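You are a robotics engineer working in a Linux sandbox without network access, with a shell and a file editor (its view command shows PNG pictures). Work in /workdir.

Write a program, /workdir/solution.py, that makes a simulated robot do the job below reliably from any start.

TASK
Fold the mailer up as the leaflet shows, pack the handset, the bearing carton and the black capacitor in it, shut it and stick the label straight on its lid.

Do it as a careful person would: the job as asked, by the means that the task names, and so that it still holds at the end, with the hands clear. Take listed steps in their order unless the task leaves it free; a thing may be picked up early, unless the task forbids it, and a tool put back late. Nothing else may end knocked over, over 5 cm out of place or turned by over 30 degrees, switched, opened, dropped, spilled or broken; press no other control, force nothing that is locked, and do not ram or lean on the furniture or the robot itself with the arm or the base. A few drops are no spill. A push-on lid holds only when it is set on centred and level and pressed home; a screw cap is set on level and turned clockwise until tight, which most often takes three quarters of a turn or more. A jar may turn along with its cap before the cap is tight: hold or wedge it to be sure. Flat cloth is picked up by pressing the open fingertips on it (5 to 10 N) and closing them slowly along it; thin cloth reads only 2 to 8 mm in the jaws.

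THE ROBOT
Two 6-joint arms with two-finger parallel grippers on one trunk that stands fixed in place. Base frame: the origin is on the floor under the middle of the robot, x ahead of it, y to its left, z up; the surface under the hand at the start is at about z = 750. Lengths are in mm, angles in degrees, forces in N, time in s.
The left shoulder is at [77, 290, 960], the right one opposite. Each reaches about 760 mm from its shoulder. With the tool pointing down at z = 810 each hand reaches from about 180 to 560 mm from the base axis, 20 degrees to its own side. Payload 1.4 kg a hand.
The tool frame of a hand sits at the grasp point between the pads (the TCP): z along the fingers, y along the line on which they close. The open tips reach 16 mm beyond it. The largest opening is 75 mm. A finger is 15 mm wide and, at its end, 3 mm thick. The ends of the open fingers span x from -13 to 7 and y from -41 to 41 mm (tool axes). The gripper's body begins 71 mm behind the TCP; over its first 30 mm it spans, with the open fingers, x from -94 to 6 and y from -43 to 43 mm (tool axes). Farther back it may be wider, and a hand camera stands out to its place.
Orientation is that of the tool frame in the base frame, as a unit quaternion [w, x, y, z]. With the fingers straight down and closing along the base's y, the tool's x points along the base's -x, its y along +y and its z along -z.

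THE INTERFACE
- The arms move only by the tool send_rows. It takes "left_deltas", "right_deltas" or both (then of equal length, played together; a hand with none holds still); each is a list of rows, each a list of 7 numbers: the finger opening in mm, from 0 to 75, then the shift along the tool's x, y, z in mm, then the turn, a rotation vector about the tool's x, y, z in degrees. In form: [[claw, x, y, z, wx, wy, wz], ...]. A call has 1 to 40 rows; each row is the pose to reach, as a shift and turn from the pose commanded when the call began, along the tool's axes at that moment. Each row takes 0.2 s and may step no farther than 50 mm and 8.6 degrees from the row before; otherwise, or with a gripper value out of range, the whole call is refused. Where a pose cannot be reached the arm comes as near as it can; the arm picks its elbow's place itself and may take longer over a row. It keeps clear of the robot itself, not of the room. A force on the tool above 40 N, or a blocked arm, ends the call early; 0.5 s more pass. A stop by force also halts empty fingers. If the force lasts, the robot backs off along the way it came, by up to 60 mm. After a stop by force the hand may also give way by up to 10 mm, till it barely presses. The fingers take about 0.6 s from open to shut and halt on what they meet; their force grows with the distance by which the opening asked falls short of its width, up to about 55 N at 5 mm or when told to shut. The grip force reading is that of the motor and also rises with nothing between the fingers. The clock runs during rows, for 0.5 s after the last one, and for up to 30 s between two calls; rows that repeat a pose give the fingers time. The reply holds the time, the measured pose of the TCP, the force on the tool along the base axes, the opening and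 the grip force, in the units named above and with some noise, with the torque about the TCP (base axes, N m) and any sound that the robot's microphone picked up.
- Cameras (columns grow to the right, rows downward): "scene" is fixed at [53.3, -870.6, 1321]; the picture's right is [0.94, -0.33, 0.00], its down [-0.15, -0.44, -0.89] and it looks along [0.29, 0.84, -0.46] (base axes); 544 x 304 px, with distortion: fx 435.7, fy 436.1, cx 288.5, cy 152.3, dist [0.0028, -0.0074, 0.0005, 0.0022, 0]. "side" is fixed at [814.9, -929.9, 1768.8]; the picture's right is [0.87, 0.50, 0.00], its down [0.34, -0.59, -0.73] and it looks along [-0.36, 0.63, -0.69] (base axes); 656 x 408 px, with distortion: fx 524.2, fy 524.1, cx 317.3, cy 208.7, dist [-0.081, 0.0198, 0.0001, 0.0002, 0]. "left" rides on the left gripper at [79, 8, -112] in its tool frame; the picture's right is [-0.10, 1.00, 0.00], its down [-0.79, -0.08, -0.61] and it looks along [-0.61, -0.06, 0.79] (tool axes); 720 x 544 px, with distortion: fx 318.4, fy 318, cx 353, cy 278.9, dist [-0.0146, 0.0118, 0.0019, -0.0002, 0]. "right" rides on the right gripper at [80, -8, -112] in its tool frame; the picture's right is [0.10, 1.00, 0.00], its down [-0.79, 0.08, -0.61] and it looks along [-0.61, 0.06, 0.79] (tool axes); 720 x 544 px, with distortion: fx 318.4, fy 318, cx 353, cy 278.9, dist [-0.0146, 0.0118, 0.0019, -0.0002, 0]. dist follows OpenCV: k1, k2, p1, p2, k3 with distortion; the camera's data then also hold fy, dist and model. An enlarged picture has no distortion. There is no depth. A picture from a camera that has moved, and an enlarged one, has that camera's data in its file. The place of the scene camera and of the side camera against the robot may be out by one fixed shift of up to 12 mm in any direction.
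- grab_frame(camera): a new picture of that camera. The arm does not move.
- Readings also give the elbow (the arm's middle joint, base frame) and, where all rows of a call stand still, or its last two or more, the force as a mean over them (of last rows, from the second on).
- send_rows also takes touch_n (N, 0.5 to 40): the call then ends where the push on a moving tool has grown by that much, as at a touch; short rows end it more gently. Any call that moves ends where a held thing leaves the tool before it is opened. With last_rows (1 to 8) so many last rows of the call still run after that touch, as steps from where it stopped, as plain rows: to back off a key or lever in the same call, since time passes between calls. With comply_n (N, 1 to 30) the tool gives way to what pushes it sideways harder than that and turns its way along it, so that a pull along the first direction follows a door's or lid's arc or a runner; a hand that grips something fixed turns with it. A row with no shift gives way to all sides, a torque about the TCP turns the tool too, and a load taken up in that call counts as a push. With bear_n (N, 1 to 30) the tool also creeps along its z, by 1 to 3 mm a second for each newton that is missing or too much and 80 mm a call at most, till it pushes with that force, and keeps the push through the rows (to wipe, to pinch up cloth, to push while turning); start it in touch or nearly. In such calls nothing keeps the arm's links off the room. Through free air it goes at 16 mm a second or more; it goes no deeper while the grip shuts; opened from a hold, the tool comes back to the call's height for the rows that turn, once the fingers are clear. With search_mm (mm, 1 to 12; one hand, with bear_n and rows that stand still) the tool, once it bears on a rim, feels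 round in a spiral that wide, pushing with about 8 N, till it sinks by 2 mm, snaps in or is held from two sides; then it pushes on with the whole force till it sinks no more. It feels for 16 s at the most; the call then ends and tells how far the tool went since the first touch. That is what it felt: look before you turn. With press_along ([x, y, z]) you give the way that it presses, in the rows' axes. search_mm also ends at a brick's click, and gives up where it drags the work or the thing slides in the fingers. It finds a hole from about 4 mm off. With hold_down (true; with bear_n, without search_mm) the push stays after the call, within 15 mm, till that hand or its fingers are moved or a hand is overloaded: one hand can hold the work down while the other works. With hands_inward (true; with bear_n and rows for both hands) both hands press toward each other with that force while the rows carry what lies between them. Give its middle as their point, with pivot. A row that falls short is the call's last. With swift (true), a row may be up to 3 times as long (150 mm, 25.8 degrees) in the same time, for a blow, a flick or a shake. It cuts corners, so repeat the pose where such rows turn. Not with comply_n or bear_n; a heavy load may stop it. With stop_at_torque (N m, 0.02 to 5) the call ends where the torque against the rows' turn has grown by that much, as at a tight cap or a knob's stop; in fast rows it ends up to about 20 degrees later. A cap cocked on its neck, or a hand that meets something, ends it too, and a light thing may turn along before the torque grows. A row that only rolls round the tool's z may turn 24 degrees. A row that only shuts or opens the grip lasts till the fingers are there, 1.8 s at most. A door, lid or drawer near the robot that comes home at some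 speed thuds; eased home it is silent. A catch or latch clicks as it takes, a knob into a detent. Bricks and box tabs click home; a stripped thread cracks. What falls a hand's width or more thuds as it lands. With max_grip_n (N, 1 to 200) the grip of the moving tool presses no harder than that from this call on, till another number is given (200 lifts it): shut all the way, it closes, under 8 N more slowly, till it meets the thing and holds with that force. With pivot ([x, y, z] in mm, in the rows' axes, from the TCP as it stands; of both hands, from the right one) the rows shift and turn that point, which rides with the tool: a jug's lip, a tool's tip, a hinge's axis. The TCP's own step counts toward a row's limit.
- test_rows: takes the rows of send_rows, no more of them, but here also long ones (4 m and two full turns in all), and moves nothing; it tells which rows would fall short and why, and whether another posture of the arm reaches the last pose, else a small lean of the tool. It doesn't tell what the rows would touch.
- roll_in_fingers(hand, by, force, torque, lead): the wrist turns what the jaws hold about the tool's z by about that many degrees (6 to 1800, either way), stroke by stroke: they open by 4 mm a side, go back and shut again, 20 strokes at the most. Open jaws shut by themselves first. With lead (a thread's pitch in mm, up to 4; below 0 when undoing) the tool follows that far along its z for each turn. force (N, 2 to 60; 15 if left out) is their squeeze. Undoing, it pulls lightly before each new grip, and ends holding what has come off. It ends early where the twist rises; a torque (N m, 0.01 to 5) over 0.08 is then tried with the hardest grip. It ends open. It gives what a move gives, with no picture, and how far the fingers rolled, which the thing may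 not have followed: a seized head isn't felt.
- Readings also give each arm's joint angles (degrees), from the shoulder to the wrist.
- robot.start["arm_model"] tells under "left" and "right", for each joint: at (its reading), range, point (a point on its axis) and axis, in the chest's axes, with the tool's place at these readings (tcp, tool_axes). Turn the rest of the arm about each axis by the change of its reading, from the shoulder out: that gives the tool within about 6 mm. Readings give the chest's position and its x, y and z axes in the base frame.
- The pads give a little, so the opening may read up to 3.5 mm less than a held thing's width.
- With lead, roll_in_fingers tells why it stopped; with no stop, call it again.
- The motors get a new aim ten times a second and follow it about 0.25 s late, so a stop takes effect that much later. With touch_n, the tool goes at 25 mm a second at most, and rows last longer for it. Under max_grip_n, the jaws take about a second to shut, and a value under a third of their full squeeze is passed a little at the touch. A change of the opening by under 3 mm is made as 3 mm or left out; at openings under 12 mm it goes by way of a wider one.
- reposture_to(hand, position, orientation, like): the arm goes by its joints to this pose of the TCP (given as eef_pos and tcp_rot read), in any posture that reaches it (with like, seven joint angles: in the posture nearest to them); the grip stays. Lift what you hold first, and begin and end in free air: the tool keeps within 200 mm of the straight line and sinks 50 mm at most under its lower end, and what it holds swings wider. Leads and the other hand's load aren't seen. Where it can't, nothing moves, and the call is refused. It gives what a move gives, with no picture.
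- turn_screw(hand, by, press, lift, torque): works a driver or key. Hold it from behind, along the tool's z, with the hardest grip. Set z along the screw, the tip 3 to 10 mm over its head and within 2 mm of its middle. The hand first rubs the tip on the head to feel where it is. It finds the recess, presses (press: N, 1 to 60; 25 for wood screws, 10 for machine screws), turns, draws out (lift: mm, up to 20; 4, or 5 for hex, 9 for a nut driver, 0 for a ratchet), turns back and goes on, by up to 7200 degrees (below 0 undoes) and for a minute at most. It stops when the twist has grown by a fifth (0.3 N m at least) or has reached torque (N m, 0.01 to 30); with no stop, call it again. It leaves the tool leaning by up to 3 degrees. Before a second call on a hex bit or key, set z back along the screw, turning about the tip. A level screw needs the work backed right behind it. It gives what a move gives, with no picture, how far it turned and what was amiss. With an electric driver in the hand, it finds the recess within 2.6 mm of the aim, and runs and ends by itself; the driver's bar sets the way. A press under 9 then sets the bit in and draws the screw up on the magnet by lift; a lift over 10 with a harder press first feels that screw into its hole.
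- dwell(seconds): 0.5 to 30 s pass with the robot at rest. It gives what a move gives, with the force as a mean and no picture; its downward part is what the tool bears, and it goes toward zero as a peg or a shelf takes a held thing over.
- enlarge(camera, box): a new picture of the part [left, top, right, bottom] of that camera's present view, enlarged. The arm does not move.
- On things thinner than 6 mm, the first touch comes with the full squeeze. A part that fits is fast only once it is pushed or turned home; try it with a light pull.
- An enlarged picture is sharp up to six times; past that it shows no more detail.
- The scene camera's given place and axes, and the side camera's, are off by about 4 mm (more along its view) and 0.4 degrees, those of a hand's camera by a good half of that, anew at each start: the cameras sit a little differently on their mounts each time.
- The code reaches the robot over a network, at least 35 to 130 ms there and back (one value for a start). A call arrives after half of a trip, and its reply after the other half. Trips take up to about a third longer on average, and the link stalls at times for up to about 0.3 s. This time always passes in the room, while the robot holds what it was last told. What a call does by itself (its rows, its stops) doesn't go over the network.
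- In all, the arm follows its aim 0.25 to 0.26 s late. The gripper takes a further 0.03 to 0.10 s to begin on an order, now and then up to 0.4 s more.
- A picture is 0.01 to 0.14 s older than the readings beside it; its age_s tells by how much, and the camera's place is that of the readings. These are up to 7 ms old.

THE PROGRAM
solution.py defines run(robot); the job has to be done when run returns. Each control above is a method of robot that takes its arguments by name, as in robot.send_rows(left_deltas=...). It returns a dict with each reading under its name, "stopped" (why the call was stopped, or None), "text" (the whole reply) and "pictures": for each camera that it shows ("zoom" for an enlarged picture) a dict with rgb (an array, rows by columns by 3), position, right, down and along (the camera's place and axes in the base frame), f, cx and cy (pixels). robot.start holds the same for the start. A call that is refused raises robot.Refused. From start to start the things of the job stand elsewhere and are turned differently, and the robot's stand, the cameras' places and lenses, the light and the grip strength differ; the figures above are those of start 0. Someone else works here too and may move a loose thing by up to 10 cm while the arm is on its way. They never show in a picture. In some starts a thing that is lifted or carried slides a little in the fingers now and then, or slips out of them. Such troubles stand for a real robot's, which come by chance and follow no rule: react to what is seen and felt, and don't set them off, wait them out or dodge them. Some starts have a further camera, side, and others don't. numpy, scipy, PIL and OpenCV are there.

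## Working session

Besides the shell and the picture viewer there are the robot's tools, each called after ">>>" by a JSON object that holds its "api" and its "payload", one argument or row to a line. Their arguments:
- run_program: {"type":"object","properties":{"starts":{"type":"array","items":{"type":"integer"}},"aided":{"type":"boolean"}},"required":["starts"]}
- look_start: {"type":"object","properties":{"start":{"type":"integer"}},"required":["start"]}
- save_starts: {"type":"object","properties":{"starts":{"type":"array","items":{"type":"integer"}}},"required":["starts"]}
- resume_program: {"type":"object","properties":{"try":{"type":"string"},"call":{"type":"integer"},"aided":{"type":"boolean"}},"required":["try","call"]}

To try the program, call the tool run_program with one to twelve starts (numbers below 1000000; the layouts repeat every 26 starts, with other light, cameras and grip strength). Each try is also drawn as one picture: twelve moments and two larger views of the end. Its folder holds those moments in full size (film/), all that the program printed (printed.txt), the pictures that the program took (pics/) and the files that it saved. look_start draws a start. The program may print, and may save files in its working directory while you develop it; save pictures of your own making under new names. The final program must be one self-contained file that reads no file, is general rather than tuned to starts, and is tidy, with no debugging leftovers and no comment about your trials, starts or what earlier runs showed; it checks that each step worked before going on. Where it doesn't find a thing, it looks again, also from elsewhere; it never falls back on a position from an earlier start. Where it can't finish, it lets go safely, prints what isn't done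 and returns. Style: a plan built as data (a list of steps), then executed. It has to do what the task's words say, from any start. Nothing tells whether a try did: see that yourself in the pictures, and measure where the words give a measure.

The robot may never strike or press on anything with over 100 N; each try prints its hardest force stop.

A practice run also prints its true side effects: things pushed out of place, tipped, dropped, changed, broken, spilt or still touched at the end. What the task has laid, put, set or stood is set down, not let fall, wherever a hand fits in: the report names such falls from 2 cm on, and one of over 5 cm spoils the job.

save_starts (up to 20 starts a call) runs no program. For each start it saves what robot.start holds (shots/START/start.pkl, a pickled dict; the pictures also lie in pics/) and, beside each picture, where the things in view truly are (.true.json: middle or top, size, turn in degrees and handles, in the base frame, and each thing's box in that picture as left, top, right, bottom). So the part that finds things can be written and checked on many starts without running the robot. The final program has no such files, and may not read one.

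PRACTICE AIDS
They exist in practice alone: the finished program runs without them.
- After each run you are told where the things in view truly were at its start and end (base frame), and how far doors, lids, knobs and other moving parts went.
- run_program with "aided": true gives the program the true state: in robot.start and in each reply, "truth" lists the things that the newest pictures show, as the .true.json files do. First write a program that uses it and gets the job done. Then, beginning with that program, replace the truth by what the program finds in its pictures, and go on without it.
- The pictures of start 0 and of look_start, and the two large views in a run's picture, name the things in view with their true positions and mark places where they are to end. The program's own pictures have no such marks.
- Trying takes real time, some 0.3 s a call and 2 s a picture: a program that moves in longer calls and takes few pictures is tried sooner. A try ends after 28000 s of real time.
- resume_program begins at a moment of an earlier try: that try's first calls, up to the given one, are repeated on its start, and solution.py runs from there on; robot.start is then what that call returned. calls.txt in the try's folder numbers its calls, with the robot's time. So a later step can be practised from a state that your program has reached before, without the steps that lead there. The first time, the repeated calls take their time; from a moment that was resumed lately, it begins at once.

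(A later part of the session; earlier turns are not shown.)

```bash
cd /workdir && cat sol/60_survey.py sol/82_pack.py sol/86_label.py
```

```text
# ---------------------------------------------------------------------------- getting to know the place

STATIONS = 7


def park(cell, hand):
    """Take a hand out of the way, to its own side."""
    s = SIGN[hand]
    cell.travel(hand, at((330, 400 * s, 950), aim(0, 10, 0)))


def find_mailer(cell):
    """Find the flat blank roughly, in the first pictures or else from above the board."""
    views = [View(picture) for picture in cell.robot.start['pictures'].values()]
    cell.mailer = Mailer(lying(450, 0, 0))
    for hand in (*HANDS, None):
        floor = find_blank(views, range(-180, 180, 4))
        if floor is not None:
            cell.mailer = Mailer(floor)
            return
        if hand:
            cell.travel(hand, cell.vantage(hand, np.array([450, 150 * SIGN[hand], BOARD_Z]), 330))
            views = [cell.view(hand)]
    raise Trouble('the blank is not to be seen')


def calibration_poses(cell, hand):
    """Poses that show the blank from as many different postures as can be."""
    arm, points = cell.arms[hand], cell.obstacles(hand)
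    random = np.random.default_rng(1)
    options = []
    for _ in range(3000):
        R = aim(random.uniform(-180, 180), random.uniform(0, 50), random.uniform(-180, 180))
        target = cell.mailer.point('floor', *random.uniform((-20, -70), (130, 70)))
        q = arm.readings_for(at(target - random.uniform(270, 340) * R @ SIGHT, R, arm.mount[:3, 3]))
        if (R @ SIGHT)[2] < -0.72 and joint_margin(q) > 8 and cell.room(hand, q, points) > 25:
            options.append(q)
            if len(options) == 90:
                break
    chosen = [arm.goal]
    while options and len(chosen) <= STATIONS:
        novelty = [min(np.linalg.norm((q - p) * (1, 1, 1, 1, 1, 0.5)) for p in chosen) for q in options]
        chosen.append(options.pop(np.argmax(novelty)))
    return [arm.tool(q) for q in sorted(chosen[1:], key=lambda q: q[5])]


def calibrate_arms(cell):
    """Learn each arm's errors from how its camera sees the flat blank."""
    sightings, shifts = [], {}
    for hand in ('right', 'left'):
        park(cell, hand)
    for hand, arm in cell.arms.items():
        views = []
        for T in calibration_poses(cell, hand):
            cell.travel(hand, T, 75)
            view = cell.view(hand)
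            view.doubt = (25, 5)
            views.append(view)
            floor = find_blank([view], cell.mailer.yaw() + np.arange(-12, 13, 3))
            if floor is not None:
                seen, _, share = fit_mailer([view], Mailer(floor), np.full(6, 1e-3), {}, (30, 20, 12, 8, 5, 3, 3))
                if share > 0.6:
                    sightings.append((hand, arm.joints, inv(seen.floor) @ view.camera))
        if sum(sighting[0] == hand for sighting in sightings) < 4:
            raise Trouble(f'the {hand} camera sees too little of the blank')
        shifts[hand] = fingertip_shift(views, arm)
        park(cell, hand)
    floor, misfit = calibrate(cell.arms, sightings, shifts, cell.mailer.floor)
    if misfit > 1.5:
        raise Trouble('the pictures of the blank do not agree')
    cell.mailer = Mailer(floor)
    for camera in cell.fixed:
        view = cell.view(camera)
        given, view.doubt = view.camera, (14, 0.6)
        if fit_mailer([view], cell.mailer, np.full(6, 1e-3), {}, (45, 30, 20, 12, 8, 5, 3, 3))[2] > 0.6:
            cell.corrections[camera] = view.camera @ inv(given)


def views_from_above(cell, hand, spots):
    """One more picture each time, from above the next spot."""
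    views = []
    for x, y in spots:
        with suppress(Trouble):
            cell.travel(hand, cell.vantage(hand, np.array([x, y, BOARD_Z]), 310, heading=0, lean=15))
            views.append(cell.view(hand))
            yield views


def on_board(cell):
    return lambda x, y: cell.edge - 10 < x < cell.edge + BOARD_DEPTH


def spot_item(cell, name, views, allowed, z=BOARD_Z):
    size, colour = ITEMS[name]
    T, match = find_block(views, colour, size, z, allowed)
    if match > 0.4:
        cell.items[name] = T
    return match > 0.4


def find_items(cell):
    """Find the board's near edge and the three items."""
    x, y = cell.mailer.point('back', 83, 0)[:2]
    for views in views_from_above(cell, 'left', np.add((x, y), [(-120, 300), (-20, 380), (-20, 200), (-150, 450), (-150, 100)])):
        cell.edge = cell.edge or find_board_edge(views, y + 150)
        if cell.edge and len(views) > 1 and all([spot_item(cell, name, views, on_board(cell)) for name in ITEMS]):
            return park(cell, 'left')
    raise Trouble('not all items are to be seen')


def spot_label(cell, views):
    label, match = find_block(views, 'white', (LABEL, LABEL, 0), LABEL_Z, on_board(cell))
    if match > 0.4:
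        cell.label = pose(label[:3, 3], rz(wrap(yaw_of(label), 90)))
    return match > 0.4


def find_label(cell):
    near = cell.mailer.point('back', 83, 0) + (-60, -320, 0) if cell.label is None else cell.label[:3, 3]
    for views in views_from_above(cell, 'right', near[:2] + [(0, 0), (-70, 70), (-40, -100), (60, 120)]):
        if len(views) > 1 and spot_label(cell, views):
            cell.unseen = NOTHING
            return
    raise Trouble('the label is not to be seen')


def survey(cell):
    find_items(cell)
    find_label(cell)
    park(cell, 'right')
# ---------------------------------------------------------------------------- packing

PLACES = {'handset': pose((5, 1, 1)), 'black capacitor': pose((-5, 43, 3), rx(9)), 'bearing carton': pose((-4, -45, 1), rz(90))}
ITEM_GRIP = 11
OVER_WALL = 85


def plan_transfer(cell, name, places):
    """The left hand's poses above and at an item, and above and at one of the places."""
    (length, width, _), _ = ITEMS[name]
    turns = [pose(rotation=rz(angle)) for angle in range(0, 360, 90 if length == width else 180)]
    grips = list(product(range(-30, 41, 6), (0, -length / 6, length / 6)))
    options = [(cell.items[name] @ turn_ @ grip, place @ pose(rotation=rz(flip)) @ grip)
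               for lean, shift in grips for grip in [standing((shift, 0, 4), aim(0, lean, 0))]
               for turn_, place, flip in product(turns, places, (0, 180))]
    penalties = np.repeat([abs(lean) / 20 + abs(shift) / 8 for lean, shift in grips], len(options) // len(grips))
    place = lambda option, k: raised(option[k // 2], OVER_WALL * (1 - k % 2))
    return cell.choose('left', options, place, [cell.obstacles('left', without=(name,))] * 4,
                       [width + 30, width + 30, width, width + 4], penalties=penalties)


def around(point, radius):
    return lambda x, y: np.hypot(x - point[0], y - point[1]) < radius


def find_again(cell, name):
    """Look for an item from where the hand is, and else from above its surroundings."""
    last = cell.items[name][:2, 3]
    if not spot_item(cell, name, [cell.view('left')], around(last, 40)):
        spots = last + [(0, 0), (60, 80), (0, -100), (-60, 100), (100, 0)]
        if not any(spot_item(cell, name, views, on_board(cell)) for views in views_from_above(cell, 'left', spots)):
            raise Trouble(f'the {name} is not to be seen')
    return np.linalg.norm(cell.items[name][:2, 3] - last)


def pack(cell, name):
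    """Set an item down in its place in the box."""
    arm, size, place = cell.arms['left'], ITEMS[name][0], cell.mailer.floor @ PLACES[name]
    poses = plan_transfer(cell, name, [place])
    for _ in range(4):
        cell.travel('left', poses[0], size[1] + 26)
        moved = find_again(cell, name)
        poses = plan_transfer(cell, name, [place])
        if moved < 12 and gap(arm.target(), poses[0])[1] < 20:
            break
    cell.travel('left', raised(poses[1], 30))
    cell.glide('left', [raised(poses[1], 3)])
    cell.settle('left')
    cell.glide('left', [poses[1]])
    if abs(cell.grip('left', 0, ITEM_GRIP, 1.6) - size[1] + 1) > 4:
        raise Trouble(f'the {name} is not in the fingers')
    snap(cell, 'gripped', ('left',)); tipinfo(cell, 'left')
    arm.carries(solid_of(size, cell.items.pop(name)))
    cell.glide('left', [poses[0]], ZERO, 100)
    cell.travel('left', poses[2], speed=140)
    cell.settle('left', 2, 1)
    cell.glide('left', [raised(poses[3], 24)])
    cell.settle('left')
    cell.glide('left', [raised(poses[3], -3)], speed=30, wait=0.2)
    snap(cell, 'set down', ('left',)); tipinfo(cell, 'left')
    arm.load, cell.items[name] = (), place
    cell.grip('left', size[1] + 6)
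    cell.glide('left', [poses[2]], ZERO, 90)
    cell.travel('left', cell.vantage('left', place[:3, 3], 260, heading=cell.mailer.yaw(), lean=10))
    ok = spot_item(cell, name, [cell.view('left')], around(place[:3, 3], 40), place[2, 3])
    print('   seen', ok, apply(inv(cell.mailer.floor), cell.items[name][:3, 3]))
# ---------------------------------------------------------------------------- the label

LABEL_ON_LID = (173.5, -19)
LABEL_BEND = np.array([-LABEL / 6, 0, 0])      # the label bends up here, about where it leaves its feeder
LABEL_TAIL = LABEL / 2 - LABEL_BEND[0]
LABEL_PRESS = 7
PEEL = ((15, 8), (20, 16), (20, 24), (15, 34), (5, 48), (0, 85))      # curl and lift


def label_place(cell):
    """Where the label is to lie, turned as on its feeder."""
    return pose(cell.mailer.point('lid', *LABEL_ON_LID, -CARD / 2), rz(cell.mailer.yaw()))


def corner_grip(pitch, flip, heading, x=-33, y=-35):
    """The tool on the label's near right corner, which is bent up by a pitch, in the label's frame."""
    return about(LABEL_BEND, ry(pitch)) @ at((x, y, 0), rz(heading) @ [[0, 0, 1], [flip, 0, 0], [0, flip, 0]])


def peeling(label, curl, lift):
    """The frame of the pinched corner, curled up toward the label's middle and lifted."""
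    return label @ pose((lift / 4, lift / 8, lift)) @ about((0, -LABEL / 6, 0), rx(-curl))


def laying(place, slope):
    """The label's frame while its far edge is on its place and the rest still slopes."""
    return place @ pose((LABEL_TAIL * (1 - np.cos(np.radians(slope))), 0, LABEL_TAIL * np.sin(np.radians(slope))))


def label_outline(place, slope, pitch, sag):
    """The corners of a label that is being laid; its left side sags."""
    points = []
    for y, less in ((-LABEL / 2, 0), (LABEL / 2, sag)):
        bend = laying(place, slope - less)
        points += [apply(place, (LABEL / 2, y, 0)), apply(bend, LABEL_BEND + (0, y, 0)),
                   apply(bend @ about(LABEL_BEND, ry(pitch)), (-LABEL / 2, y, 0))]
    return np.array(points)


def plan_labelling(cell):
    """The grip that serves both to peel the label and to lay it."""
    grips = list(product((34, 40, 48, 56), (1, -1), range(0, 76, 15)))
    place = label_place(cell)
    frames = [pose(shift) @ cell.label for shift in ((-30, 0, -12), (0, 0, -10), ZERO)]
    frames += [peeling(cell.label, *stage) for stage in ((30, 8), *PEEL[1::2])] + [raised(laying(place, 55), 14), place]
    scenes = [cell.obstacles('right', without=('other hand', 'label'))] * len(frames)
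    poses = cell.choose('right', grips, lambda grip, k: frames[k] @ corner_grip(*grip), scenes, [30] * 3 + [0] * (len(frames) - 4) + [10],
                        penalties=np.array([abs(pitch - 40) / 4 + abs(heading - 30) / 10 for pitch, _, heading in grips]))
    return min(grips, key=lambda grip: gap(place @ corner_grip(*grip), poses[-1])[1])


def peel_label(cell):
    """Pinch the label's overhanging corner and peel it off the feeder; where it holds, the corner is curled more."""
    find_label(cell)
    cell.label_grip = plan_labelling(cell)
    place, grip = label_place(cell), corner_grip(*cell.label_grip)
    over = [pose((0, 30, height)) @ place @ grip for height in (0, 60, 120)]
    cell.travel('left', cell.vantage('left', place[:3, 3] + 25 * UP, 290, cell.mailer.yaw() - 100, 32, beside=swept_by(cell, 'right', over)))
    cell.travel('right', pose((-30, 0, -12)) @ cell.label @ grip, 30)
    cell.settle('right', 2, 1)
    cell.glide('right', [raised(cell.label @ grip, -10), cell.label @ grip], speed=40)
    cell.grip('right', 0, PINCH_FORCE, 1.0)
    for curl, lift in PEEL:
        for more in (0, 15, -25, 15):
            insist(cell, 'right', peeling(cell.label, curl + more, lift) @ grip, ZERO, 30 + lift / 3)
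            lab(cell, '%d_%d' % (curl + more, lift), (), off=(25, 20, -10))
            if cell.miss('right')[2] < 11:
                break
        else:
            raise Trouble('the label does not come off')
    cell.look(['left'], {'lid': 2}, (4, 4, 0.3, 0.2, 0.2, 2))


def label_offset(cell, hand, slope, pitch):
    """How far from its place the label's far edge lies on the lid, as a shift and turn in the label's frame."""
    place, views = label_place(cell), [cell.view(hand)]
    offset = lambda p: pose((p[0], p[1], 0), rz(p[2]))
    match = lambda p: match_solid(views, 'white', label_outline(place @ offset(p), slope, pitch, p[3] * (slope > 0)))
    guess = max(product(range(-15, 16, 5), range(-15, 16, 5), range(-18, 19, 6), (0,)), key=match)
    found, value = climb(lambda p: match(p) - 0.0004 * p[3] ** 2, guess, (3, 3, 3, 3), 5)
    print('   label', found, value)
    if value < 0.4:
        raise Trouble('the label is not on the lid')
    return offset(found)


def lay_label(cell):
    """Set the label's far edge on the lid, slide it to its place by sight and let the rest down."""
    grip, pitch = corner_grip(*cell.label_grip), cell.label_grip[0]
    place = label_place(cell) @ pose((-4, 0, 0))
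    insist(cell, 'right', raised(laying(place, 55), 20) @ grip, ZERO, 90)
    cell.settle('right')
    for slope in (55, 40, 28):
        insist(cell, 'right', laying(place, slope) @ grip, None, 40)
    for _ in range(4):
        insist(cell, 'right', laying(place, 18) @ grip, None, 30)
        cell.settle('right')
        offset = label_offset(cell, 'left', 18, pitch)
        place = place @ inv(offset)
        report(cell)
        if np.less(gap(offset, np.eye(4)), (1.5, 1)).all():
            break
    insist(cell, 'right', laying(place, 0) @ grip, None, 25, wait=0.4)


def press_spots(cell, spots, last_force=0):
    """Press the label on at these spots with the left fingertips; with a last force they stay on the last one."""
    points = apply(label_place(cell), np.c_[spots, np.zeros(len(spots))])
    rotations = leaning(cell, (0, 15, 30, 42))
    poses = cell.choose('left', rotations, lambda R, k: standing(points[k], R), [cell.obstacles('left')] * len(points),
                        penalties=np.array([10 * (1 + R[2, 2]) for R in rotations]), forces=-LABEL_PRESS * UP)
    cell.travel('left', raised(poses[0], 30), 0)
    for T in poses:
        cell.glide('left', [raised(T, 16), raised(T, 3)], ZERO, 70)
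        cell.glide('left', [T, T], [ZERO, -(last_force if last_force and T is poses[-1] else LABEL_PRESS) * UP], 40, wait=0.2)
        tipinfo(cell, 'left')
        if T is not poses[-1] or not last_force:
            lift_off(cell, 'left', 16)


def stick_label(cell):
    """Press the label's far part on and hold it down while the fingers come off its glue."""
    press_spots(cell, [(33, 0), (33, 33), (33, -33), (0, 33), (0, 0), (2, -24)], PIN_FORCE)
    snap(cell, 'pinned', ('side',))
    cell.grip('right', 10)
    lab(cell, 'open', ('side',), off=(10, 10, -10))
    for k in range(8):
        insist(cell, 'right', backed(cell.arms['right'].target(), 6), ZERO, 30)
        lab(cell, 'b%d' % k, ('side',) * (k % 2), off=(10 + 4 * k, 10, -10 - 4 * k))
    snap(cell, 'released', ('side',))
    lift_off(cell, 'left', 16)


def smooth_label(cell):
    """Press the label's near part on."""
    watch(cell, 'right')
    press_spots(cell, [(-33, 0), (-33, -33), (-33, 33)])
    watch(cell, 'left')
    snap(cell, 'pressed', ('left', 'right', 'side'))
```

```bash
cd /workdir; ls; wc -l sol/*.py; cat sol/90_plan.py; cat mk.py
```

```text
build.py
dev
exp
mk.py
pics
runs
shots
sol
sol_bak_ctx7
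solution.py
src
start0
   149 sol/10_geometry.py
   197 sol/20_arm.py
   117 sol/30_mailer.py
   326 sol/40_vision.py
   337 sol/50_cell.py
   130 sol/60_survey.py
   233 sol/70_skills.py
   450 sol/80_fold.py
    66 sol/82_pack.py
   160 sol/84_shut.py
   139 sol/86_label.py
    44 sol/90_plan.py
  2348 total
# ---------------------------------------------------------------------------- the plan

PLAN = [
    ('find the blank', find_mailer),
    ('calibrate the arms', calibrate_arms),
    ('find the items and the label', survey),
    ('slide the blank to the edge', slide_to_edge),
    ('tip the blank', tip_blank),
    ('take the wing', take_wing),
    ('bend the front wall', bend_front_wall),
    ('carry the blank', carry_blank),
    ('bend the back wall', bend_back_wall),
    ('raise the back wall', raise_back_wall),
    ('raise the front wall', raise_front_wall),
    ('hold the box', hold_box, 'right'),
    ('fold the left back ear in', fold_ear, 'left', 'back'),
    ('fold the left front ear in', fold_ear, 'left', 'front'),
    ('square the back wall', square_back_wall, 'left'),
    ('roll the left wall in', roll_side, 'left'),
    ('let go of the box', release_box, 'right'),
    ('hold the box', hold_box, 'left'),
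    ('shift the box', shift_box),
    ('fold the right back ear in', fold_ear, 'right', 'back'),
    ('fold the right front ear in', fold_ear, 'right', 'front'),
    ('roll the right wall in', roll_side, 'right'),
    ('let go of the box', release_box, 'left'),
    ('clear the way', park, 'right'),
    *((f'pack the {name}', pack, name) for name in PLACES),
    ('look at the box', look_at_box),
    ('hold the lid', hold_lid, 'left', 'left wing'),
    ('fold the tuck in', fold_flap, 'right', 'tuck'),
    ('fold the right wing in', fold_flap, 'right', 'right wing'),
    ('let go of the lid', release_lid, 'left'),
    ('hold the lid', hold_lid, 'right', 'tuck'),
    ('fold the left wing in', fold_flap, 'left', 'left wing'),
    ('let go of the lid', release_lid, 'right'),
    ('lower the lid', lower_lid),
    ('shut the lid', shut_lid),
    ('press the lid home', press_lid),
    ('peel the label', peel_label),
    ('lay the label', lay_label),
    ('stick the label on', stick_label),
    ('smooth the label', smooth_label),
]
"""mk.py [final] [stop=K] [from=RUN:K] [extra.py ...] -> solution.py"""
import sys,glob,pickle
a=sys.argv[1:]; out='\n\n'.join(open(f).read() for f in sorted(glob.glob('/workdir/sol/*.py')))
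if 'final' not in a:
    o=dict(x.split('=') for x in a if '=' in x); R=None
    if 'from' in o:
        r,k=o['from'].split(':'); R=(r,int(k)); f=glob.glob('/workdir/runs/%s_*/ck%02d.pkl'%R)[0]
        print('resume try',f.split('/')[-2],'call',pickle.load(open(f,'rb'))['n'])
    out+=open('/workdir/dev/harness.py').read()+'\nRESUME=%r\nSTOP=%s\n'%(R,o.get('stop'))
    for x in a:
        if x.endswith('.py'): out+=open(x).read()
compile(out,'s','exec'); open('/workdir/solution.py','w').write(out)
```

```bash
cd /workdir; cat dev/dry.py; cat dev/harness.py
```

```text
# dry.py first_step last_step layouts...   kinematic dry run without physics or pictures
exec(open('/workdir/dev/lib.py').read())
class Fake:
    n=0; clock=0; truth=None
    def __init__(s,st): s.start=st; s.T={h:rpose(st,h) for h in HANDS}; s.w={h:75 for h in HANDS}
    def reply(s):
        r={'stopped':None,'text':'','heard':'click'}
        for h in HANDS:
            q=Rotation.from_matrix(s.T[h][:3,:3]).as_quat(); r[h+'_eef_pos']=s.T[h][:3,3]; r[h+'_tcp_rot']=q[[3,0,1,2]]; r[h+'_gripper_width']=s.w[h]; r[h+'_ft_force']=[0,0,0]
        return r
    def test_rows(s,**k): return {'text':'every row'}
    def dwell(s,seconds): s.clock+=seconds; return s.reply()
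    def send_rows(s,**k):
        s.n+=1
        for h in HANDS:
            if h+'_deltas' in k:
                rows=k[h+'_deltas']; P=[np.eye(4)]+[pose(d[1:4],turn(d[4:7])) for d in rows]
                g=np.array([gap(a,b) for a,b in zip(P,P[1:])]); assert (g.max(0)<(50,8.6)).all(),g
                s.T[h]=s.T[h]@P[-1]; s.w[h]=rows[-1][0]; n=len(rows)
        s.clock+=.2*n+.7
        return s.reply()
def fake_cell(s):
    T=things(s); c=Cell(Fake(start(s))); M=T['mailer']; c.mailer=Mailer(lying(*M['centre'][:2],M['yaw']+90)); L=T['label']['centre']
    c.label=pose(L); c.edge=L[0]-178.; c.unseen=np.zeros((0,3))
    c.items={n:pose((*T[n]['centre'][:2],BOARD_Z),rz(T[n]['yaw']+(90 if n=='handset' else 0))) for n in ITEMS}
    for h in ('right','left'): park(c,h)
    return c
Cell.look=lambda s,cams,ad=None,floor_doubt=None,**k:{n:0 for n in ad or {}}
snap=tipinfo=report=lab=lambda *a,**k:0
Cell.view=lambda s,c:None
match_solid=lambda *a:1
spot_item=spot_label=lambda *a,**k:True
_grip=Cell.grip
def grip(s,hand,opening,force=200,wait=0.6):
    w=_grip(s,hand,opening,force,wait)
    if force==ITEM_GRIP: return ITEMS[min(s.items,key=lambda n:np.linalg.norm(s.items[n][:3,3]-s.arms[hand].tip()))][0][1]-1
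    return max(w,1.5)
Cell.grip=grip
_note=Cell.note
def note(s,r):
    _note(s,r)
    for a in s.arms.values():
        if getattr(a,'goal',None) is not None: a.joints=a.goal
    return r
Cell.note=note
Cell.miss=lambda s,h:np.zeros(3)
def describe(T,M=None):
    z=T[:3,2]; lean=np.degrees(np.arccos(-z[2])); hd=np.degrees(np.arctan2(z[1],z[0])) if lean>1 else 0
    return 'h%.0f l%.0f s%.0f'%(hd,lean,yaw_of(pose(rotation=aim(hd,lean,0).T@T[:3,:3]))*-1)
_choose=Cell.choose; SHOTS=[]
def choose(s,hand,options,place,scenes,opening=0,change=None,penalties=0.,forces=None,steady=2):
    k=dict(change=change,penalties=penalties,forces=forces,steady=steady)
    a=s.arms[hand]; O=np.broadcast_to(opening,len(scenes))
    try: P=_choose(s,hand,options,place,scenes,opening,**k)
    except Trouble:
        if VERBOSE:
            pen=np.broadcast_to(k.get('penalties',0.),(len(scenes),len(options)))
            for j,c in enumerate(scenes):
                Ts=[T for i,o in enumerate(options) if np.isfinite(pen[j,i]) for T in [place(o,j)] if T is not None]
                R=[(s.room(hand,q,c,O[j],True),joint_margin(q),T) for T in Ts for q in [a.readings_for(T)] if joint_margin(q)>3]; R.sort(key=lambda r:-r[0])
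                print('      scene',j,'allowed',len(Ts),'reach',len(R),'room',sum(r[0]>3 for r in R),['%s r%.0f m%.0f'%(describe(r[2]),r[0],r[1]) for r in R[:4]])
        raise
    if VERBOSE:
        print('    ',hand[0],' | '.join('%s r%.0f m%.0f'%(describe(T),s.room(hand,a.readings_for(T),c,o,True),joint_margin(a.readings_for(T))) for T,c,o in zip(P,scenes,O)))
    SHOTS.append([(hand,T,c,o) for T,c,o in zip(P,scenes,O)])
    return P
Cell.choose=choose
def draw(c,hand,T,cloud,opening,eye=(-500,-600,600),centre=None,W=500,f=1100):
    a=c.arms[hand]; centre=c.mailer.floor[:3,3]+(0,0,70) if centre is None else centre; z=-unit(eye); x=unit(np.cross(z,UP)); C=pose(centre+eye,np.array([x,np.cross(z,x),z]).T)
    v=View.__new__(View); v.camera=C; v.focal=np.array([f,f]); v.centre=np.array([W/2,W*.4]); v.lens=np.zeros(5); im=np.full((int(W*.8),W,3),255,np.uint8)
    for P,col in ((SHELF,(200,200,200)),(cloud,(40,110,190)),(spaced((c.edge,-500,762),(c.edge,500,762),4),(0,160,0))):
        for u in v.project(P): cv2.circle(im,(int(u[0]),int(u[1])),1,col,-1)
    for part in a.shape(opening).parts: cv2.polylines(im,[cv2.convexHull(v.project(apply(T,part)).astype(np.int32))],True,(0,0,0),1)
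    cv2.polylines(im,[v.project(np.array([F[:3,3] for F in a.frames(a.readings_for(T))[:5]])).astype(np.int32)],False,(200,0,0),2)
    return im
VERBOSE=False
def dry(s,k0,k1,prepare=None):
    t=time.time(); os.makedirs('/workdir/dev/st',exist_ok=True)
    if k0>3:
        f='/workdir/dev/st/%d_%d.pkl'%(s,k0)
        if not os.path.exists(f): print(s,'no state'); return
        c=Cell.__new__(Cell); st,clock=pickle.load(open(f,'rb')); restore(c,st); c.robot=Fake(start(s)); c.robot.clock=clock
        c.robot.T={h:a.command for h,a in c.arms.items()}; c.robot.w={h:a.width for h,a in c.arms.items()}
    else: c=fake_cell(s)
    if prepare: prepare(c)
    for k,(what,action,*args) in list(enumerate(PLAN))[k0:k1+1]:
        if VERBOSE: print('  ',k,what)
        try: action(c,*args)
        except Trouble as e:
            print(s,'FAILED',k,what,e,[f.name for f in traceback.extract_tb(e.__traceback__)][1:],c.mailer.floor[:2,3],round(c.mailer.yaw()),flush=True)
            for f in glob.glob('/workdir/dev/st/%d_*.pkl'%s):
                if int(f[:-4].split('_')[-1])>k: os.remove(f)
            return c
        pickle.dump((state_of(c),c.robot.clock),open('/workdir/dev/st/%d_%d.pkl'%(s,k+1),'wb'))
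    print(s,'ok t%.0f cpu %.0f'%(c.robot.clock,time.time()-t),c.mailer.floor[:3,3],round(c.mailer.yaw()),flush=True); return c
if __name__=='__main__':
    L=[int(a) for a in sys.argv[3:]] or range(26); VERBOSE=len(L)<4
    for s in L: dry(s,int(sys.argv[1]),int(sys.argv[2]))


# ======== dev harness
import pickle, time, traceback, glob, os
np.set_printoptions(precision=1, suppress=True, linewidth=220)
class Spy:
    def __init__(s, robot, n=0):
        s._r=robot; s.start=robot.start; s.Refused=robot.Refused; s.n=n; s.truth=robot.start.get('truth'); s.clock=0; s.pic=None; s.log=[]
    def __getattr__(s, name):
        f=getattr(s._r,name)
        def call(**k):
            r=f(**k); s.n+=1
            if r.get('truth') is not None: s.truth=r['truth']
            s.clock=r.get('clock',s.clock)
            if r.get('pictures'): s.pic=list(r['pictures'].values())[0]
            for key in r:
                if 'sound' in key or 'heard' in key: print('   SOUND',s.n,key,r[key])
            if name=='send_rows':
                t=r['text'].split('clock')[0].strip()
                if t or r['stopped']: print('   TEXT',s.n,r['stopped'],t[:400])
                for l in r['text'].split('\n'):
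                    if 'out of reach' in l or 'leant' in l: print('   REACH',s.n,l[:220])
                s.log.append((s.n,{a:b for a,b in r.items() if a not in('pictures',)}))
            return r
        return call
def state_of(cell):
    d=dict(cell.__dict__); d.pop('robot'); d['arms']={h:dict(a.__dict__) for h,a in cell.arms.items()}
    d['mailer']=None if cell.mailer is None else (cell.mailer.floor,cell.mailer.angles); return d
def restore(cell,d):
    d=dict(d); arms={}; d.setdefault('clicks',0); d.setdefault('done',set())
    for h,a in d['arms'].items(): arms[h]=Arm(h); arms[h].__dict__.update(a)
    d['arms']=arms; d['mailer']=d['mailer'] and Mailer(*d['mailer']); cell.__dict__.update(d)
TNAME={'front wall':'front','back wall':'back','lid':'lid','tuck flap':'tuck'}
def true_state(cell):
    fl=None; ang={}
    for t in cell.robot.truth or []:
        n=t['name']
        if n=='mailer': fl=(np.array(t['centre']),t['yaw']+90,t['tilt'])
        elif n.startswith('mailer ') and 'now' in t:
            k=n[7:]; k=TNAME.get(k,k).replace(' outer wall',' outer').replace(' inner wall',' inner').replace(' wall top',' top').replace(' lid wing',' wing'); ang[k]=t['now']
    return fl,ang
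def short(n): return ''.join(w[0] for w in n.split()).upper() if ' ' in n else n
def report(cell,tag=''):
    m=cell.mailer; fl,ang=true_state(cell); s='   [%d t%.0f %s]'%(cell.robot.n,cell.robot.clock,tag)
    if m is not None:
        s+=' M %s yaw %.1f'%(m.floor[:3,3],m.yaw())
        if fl is not None:
            W=getattr(cell,'to_world',np.eye(4)); s+=' (true %s %.0f tilt %s)'%(apply(W,fl[0]),wrap(fl[1]+yaw_of(W)),fl[2])
        s+=' '+' '.join('%s %.0f/%s'%(short(n),m.angles.get(n,-999),'%.0f'%ang[n] if n in ang else '?') for n in list(CREASES)+[k for k in ang if k not in CREASES] if (abs(m.angles.get(n,9))>2.5 or abs(ang.get(n,0))>2.5) and not (m.angles['left inner']>45 and m.angles['right inner']>45 and not cell.items.get('handset',np.eye(4))[2,3]<762.5 and n.split()[-1] in ('ear','outer','top','inner')))
    print(s)
def tipinfo(cell,h,tag=''):
    a=cell.arms[h]; print('   [%d %s] %s tip(m) %s miss %s F %s w %.1f'%(cell.robot.n,tag,h[0],apply(inv(cell.mailer.floor),a.tip()),cell.miss(h),a.force,a.width))
_view=Cell.view
def spy_view(cell,camera):
    v=_view(cell,camera)
    if isinstance(cell.robot,Spy):
        st=state_of(cell); st.pop('fixed')
        pickle.dump(dict(pic=cell.robot.pic,camera=v.camera,clear=np.packbits(v.clear),name=camera,state=st,truth=cell.robot.truth),open('v%04d.pkl'%cell.robot.n,'wb'))
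    return v
Cell.view=spy_view
def snap(cell,tag='',cams=('scene','side')):
    if not cams: cell.robot.grab_frame(camera='scene')
    for c in cams:
        if c in HANDS or c in cell.fixed: cell.view(c)
    report(cell,tag)
def run(robot):
    k0=0
    if RESUME:
        run_,k0=RESUME; ck=pickle.load(open(glob.glob('/workdir/runs/%s_*/ck%02d.pkl'%(run_,k0))[0],'rb'))
        cell=Cell.__new__(Cell); restore(cell,ck['state']); cell.robot=Spy(robot,ck['n'])
    else: cell=Cell(Spy(robot))
    for k,(what,action,*args) in list(enumerate(PLAN))[k0:STOP]:
        t=time.time(); c=time.process_time(); print('== %d %s (call %d)'%(k,what,cell.robot.n))
        try: action(cell,*args)
        except Exception as e:
            print('FAILED',repr(e)); print(''.join(traceback.format_exc().splitlines(True)[-9:-1:2]))
            try: snap(cell,'fail',('scene','side','left','right'))
            except Exception as e: print(repr(e))
            break
        finally: pickle.dump(cell.robot.log,open('log.pkl','wb'))
        if action is calibrate_arms:
            fl,_=true_state(cell)
            if fl is not None: cell.to_world=cell.mailer.floor@inv(lying(fl[0][0],fl[0][1],fl[1]))
        report(cell,'real %.0f cpu %.0f'%(time.time()-t,time.process_time()-c))
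        pickle.dump(dict(state=state_of(cell),n=cell.robot.n),open('ck%02d.pkl'%(k+1),'wb'))
```

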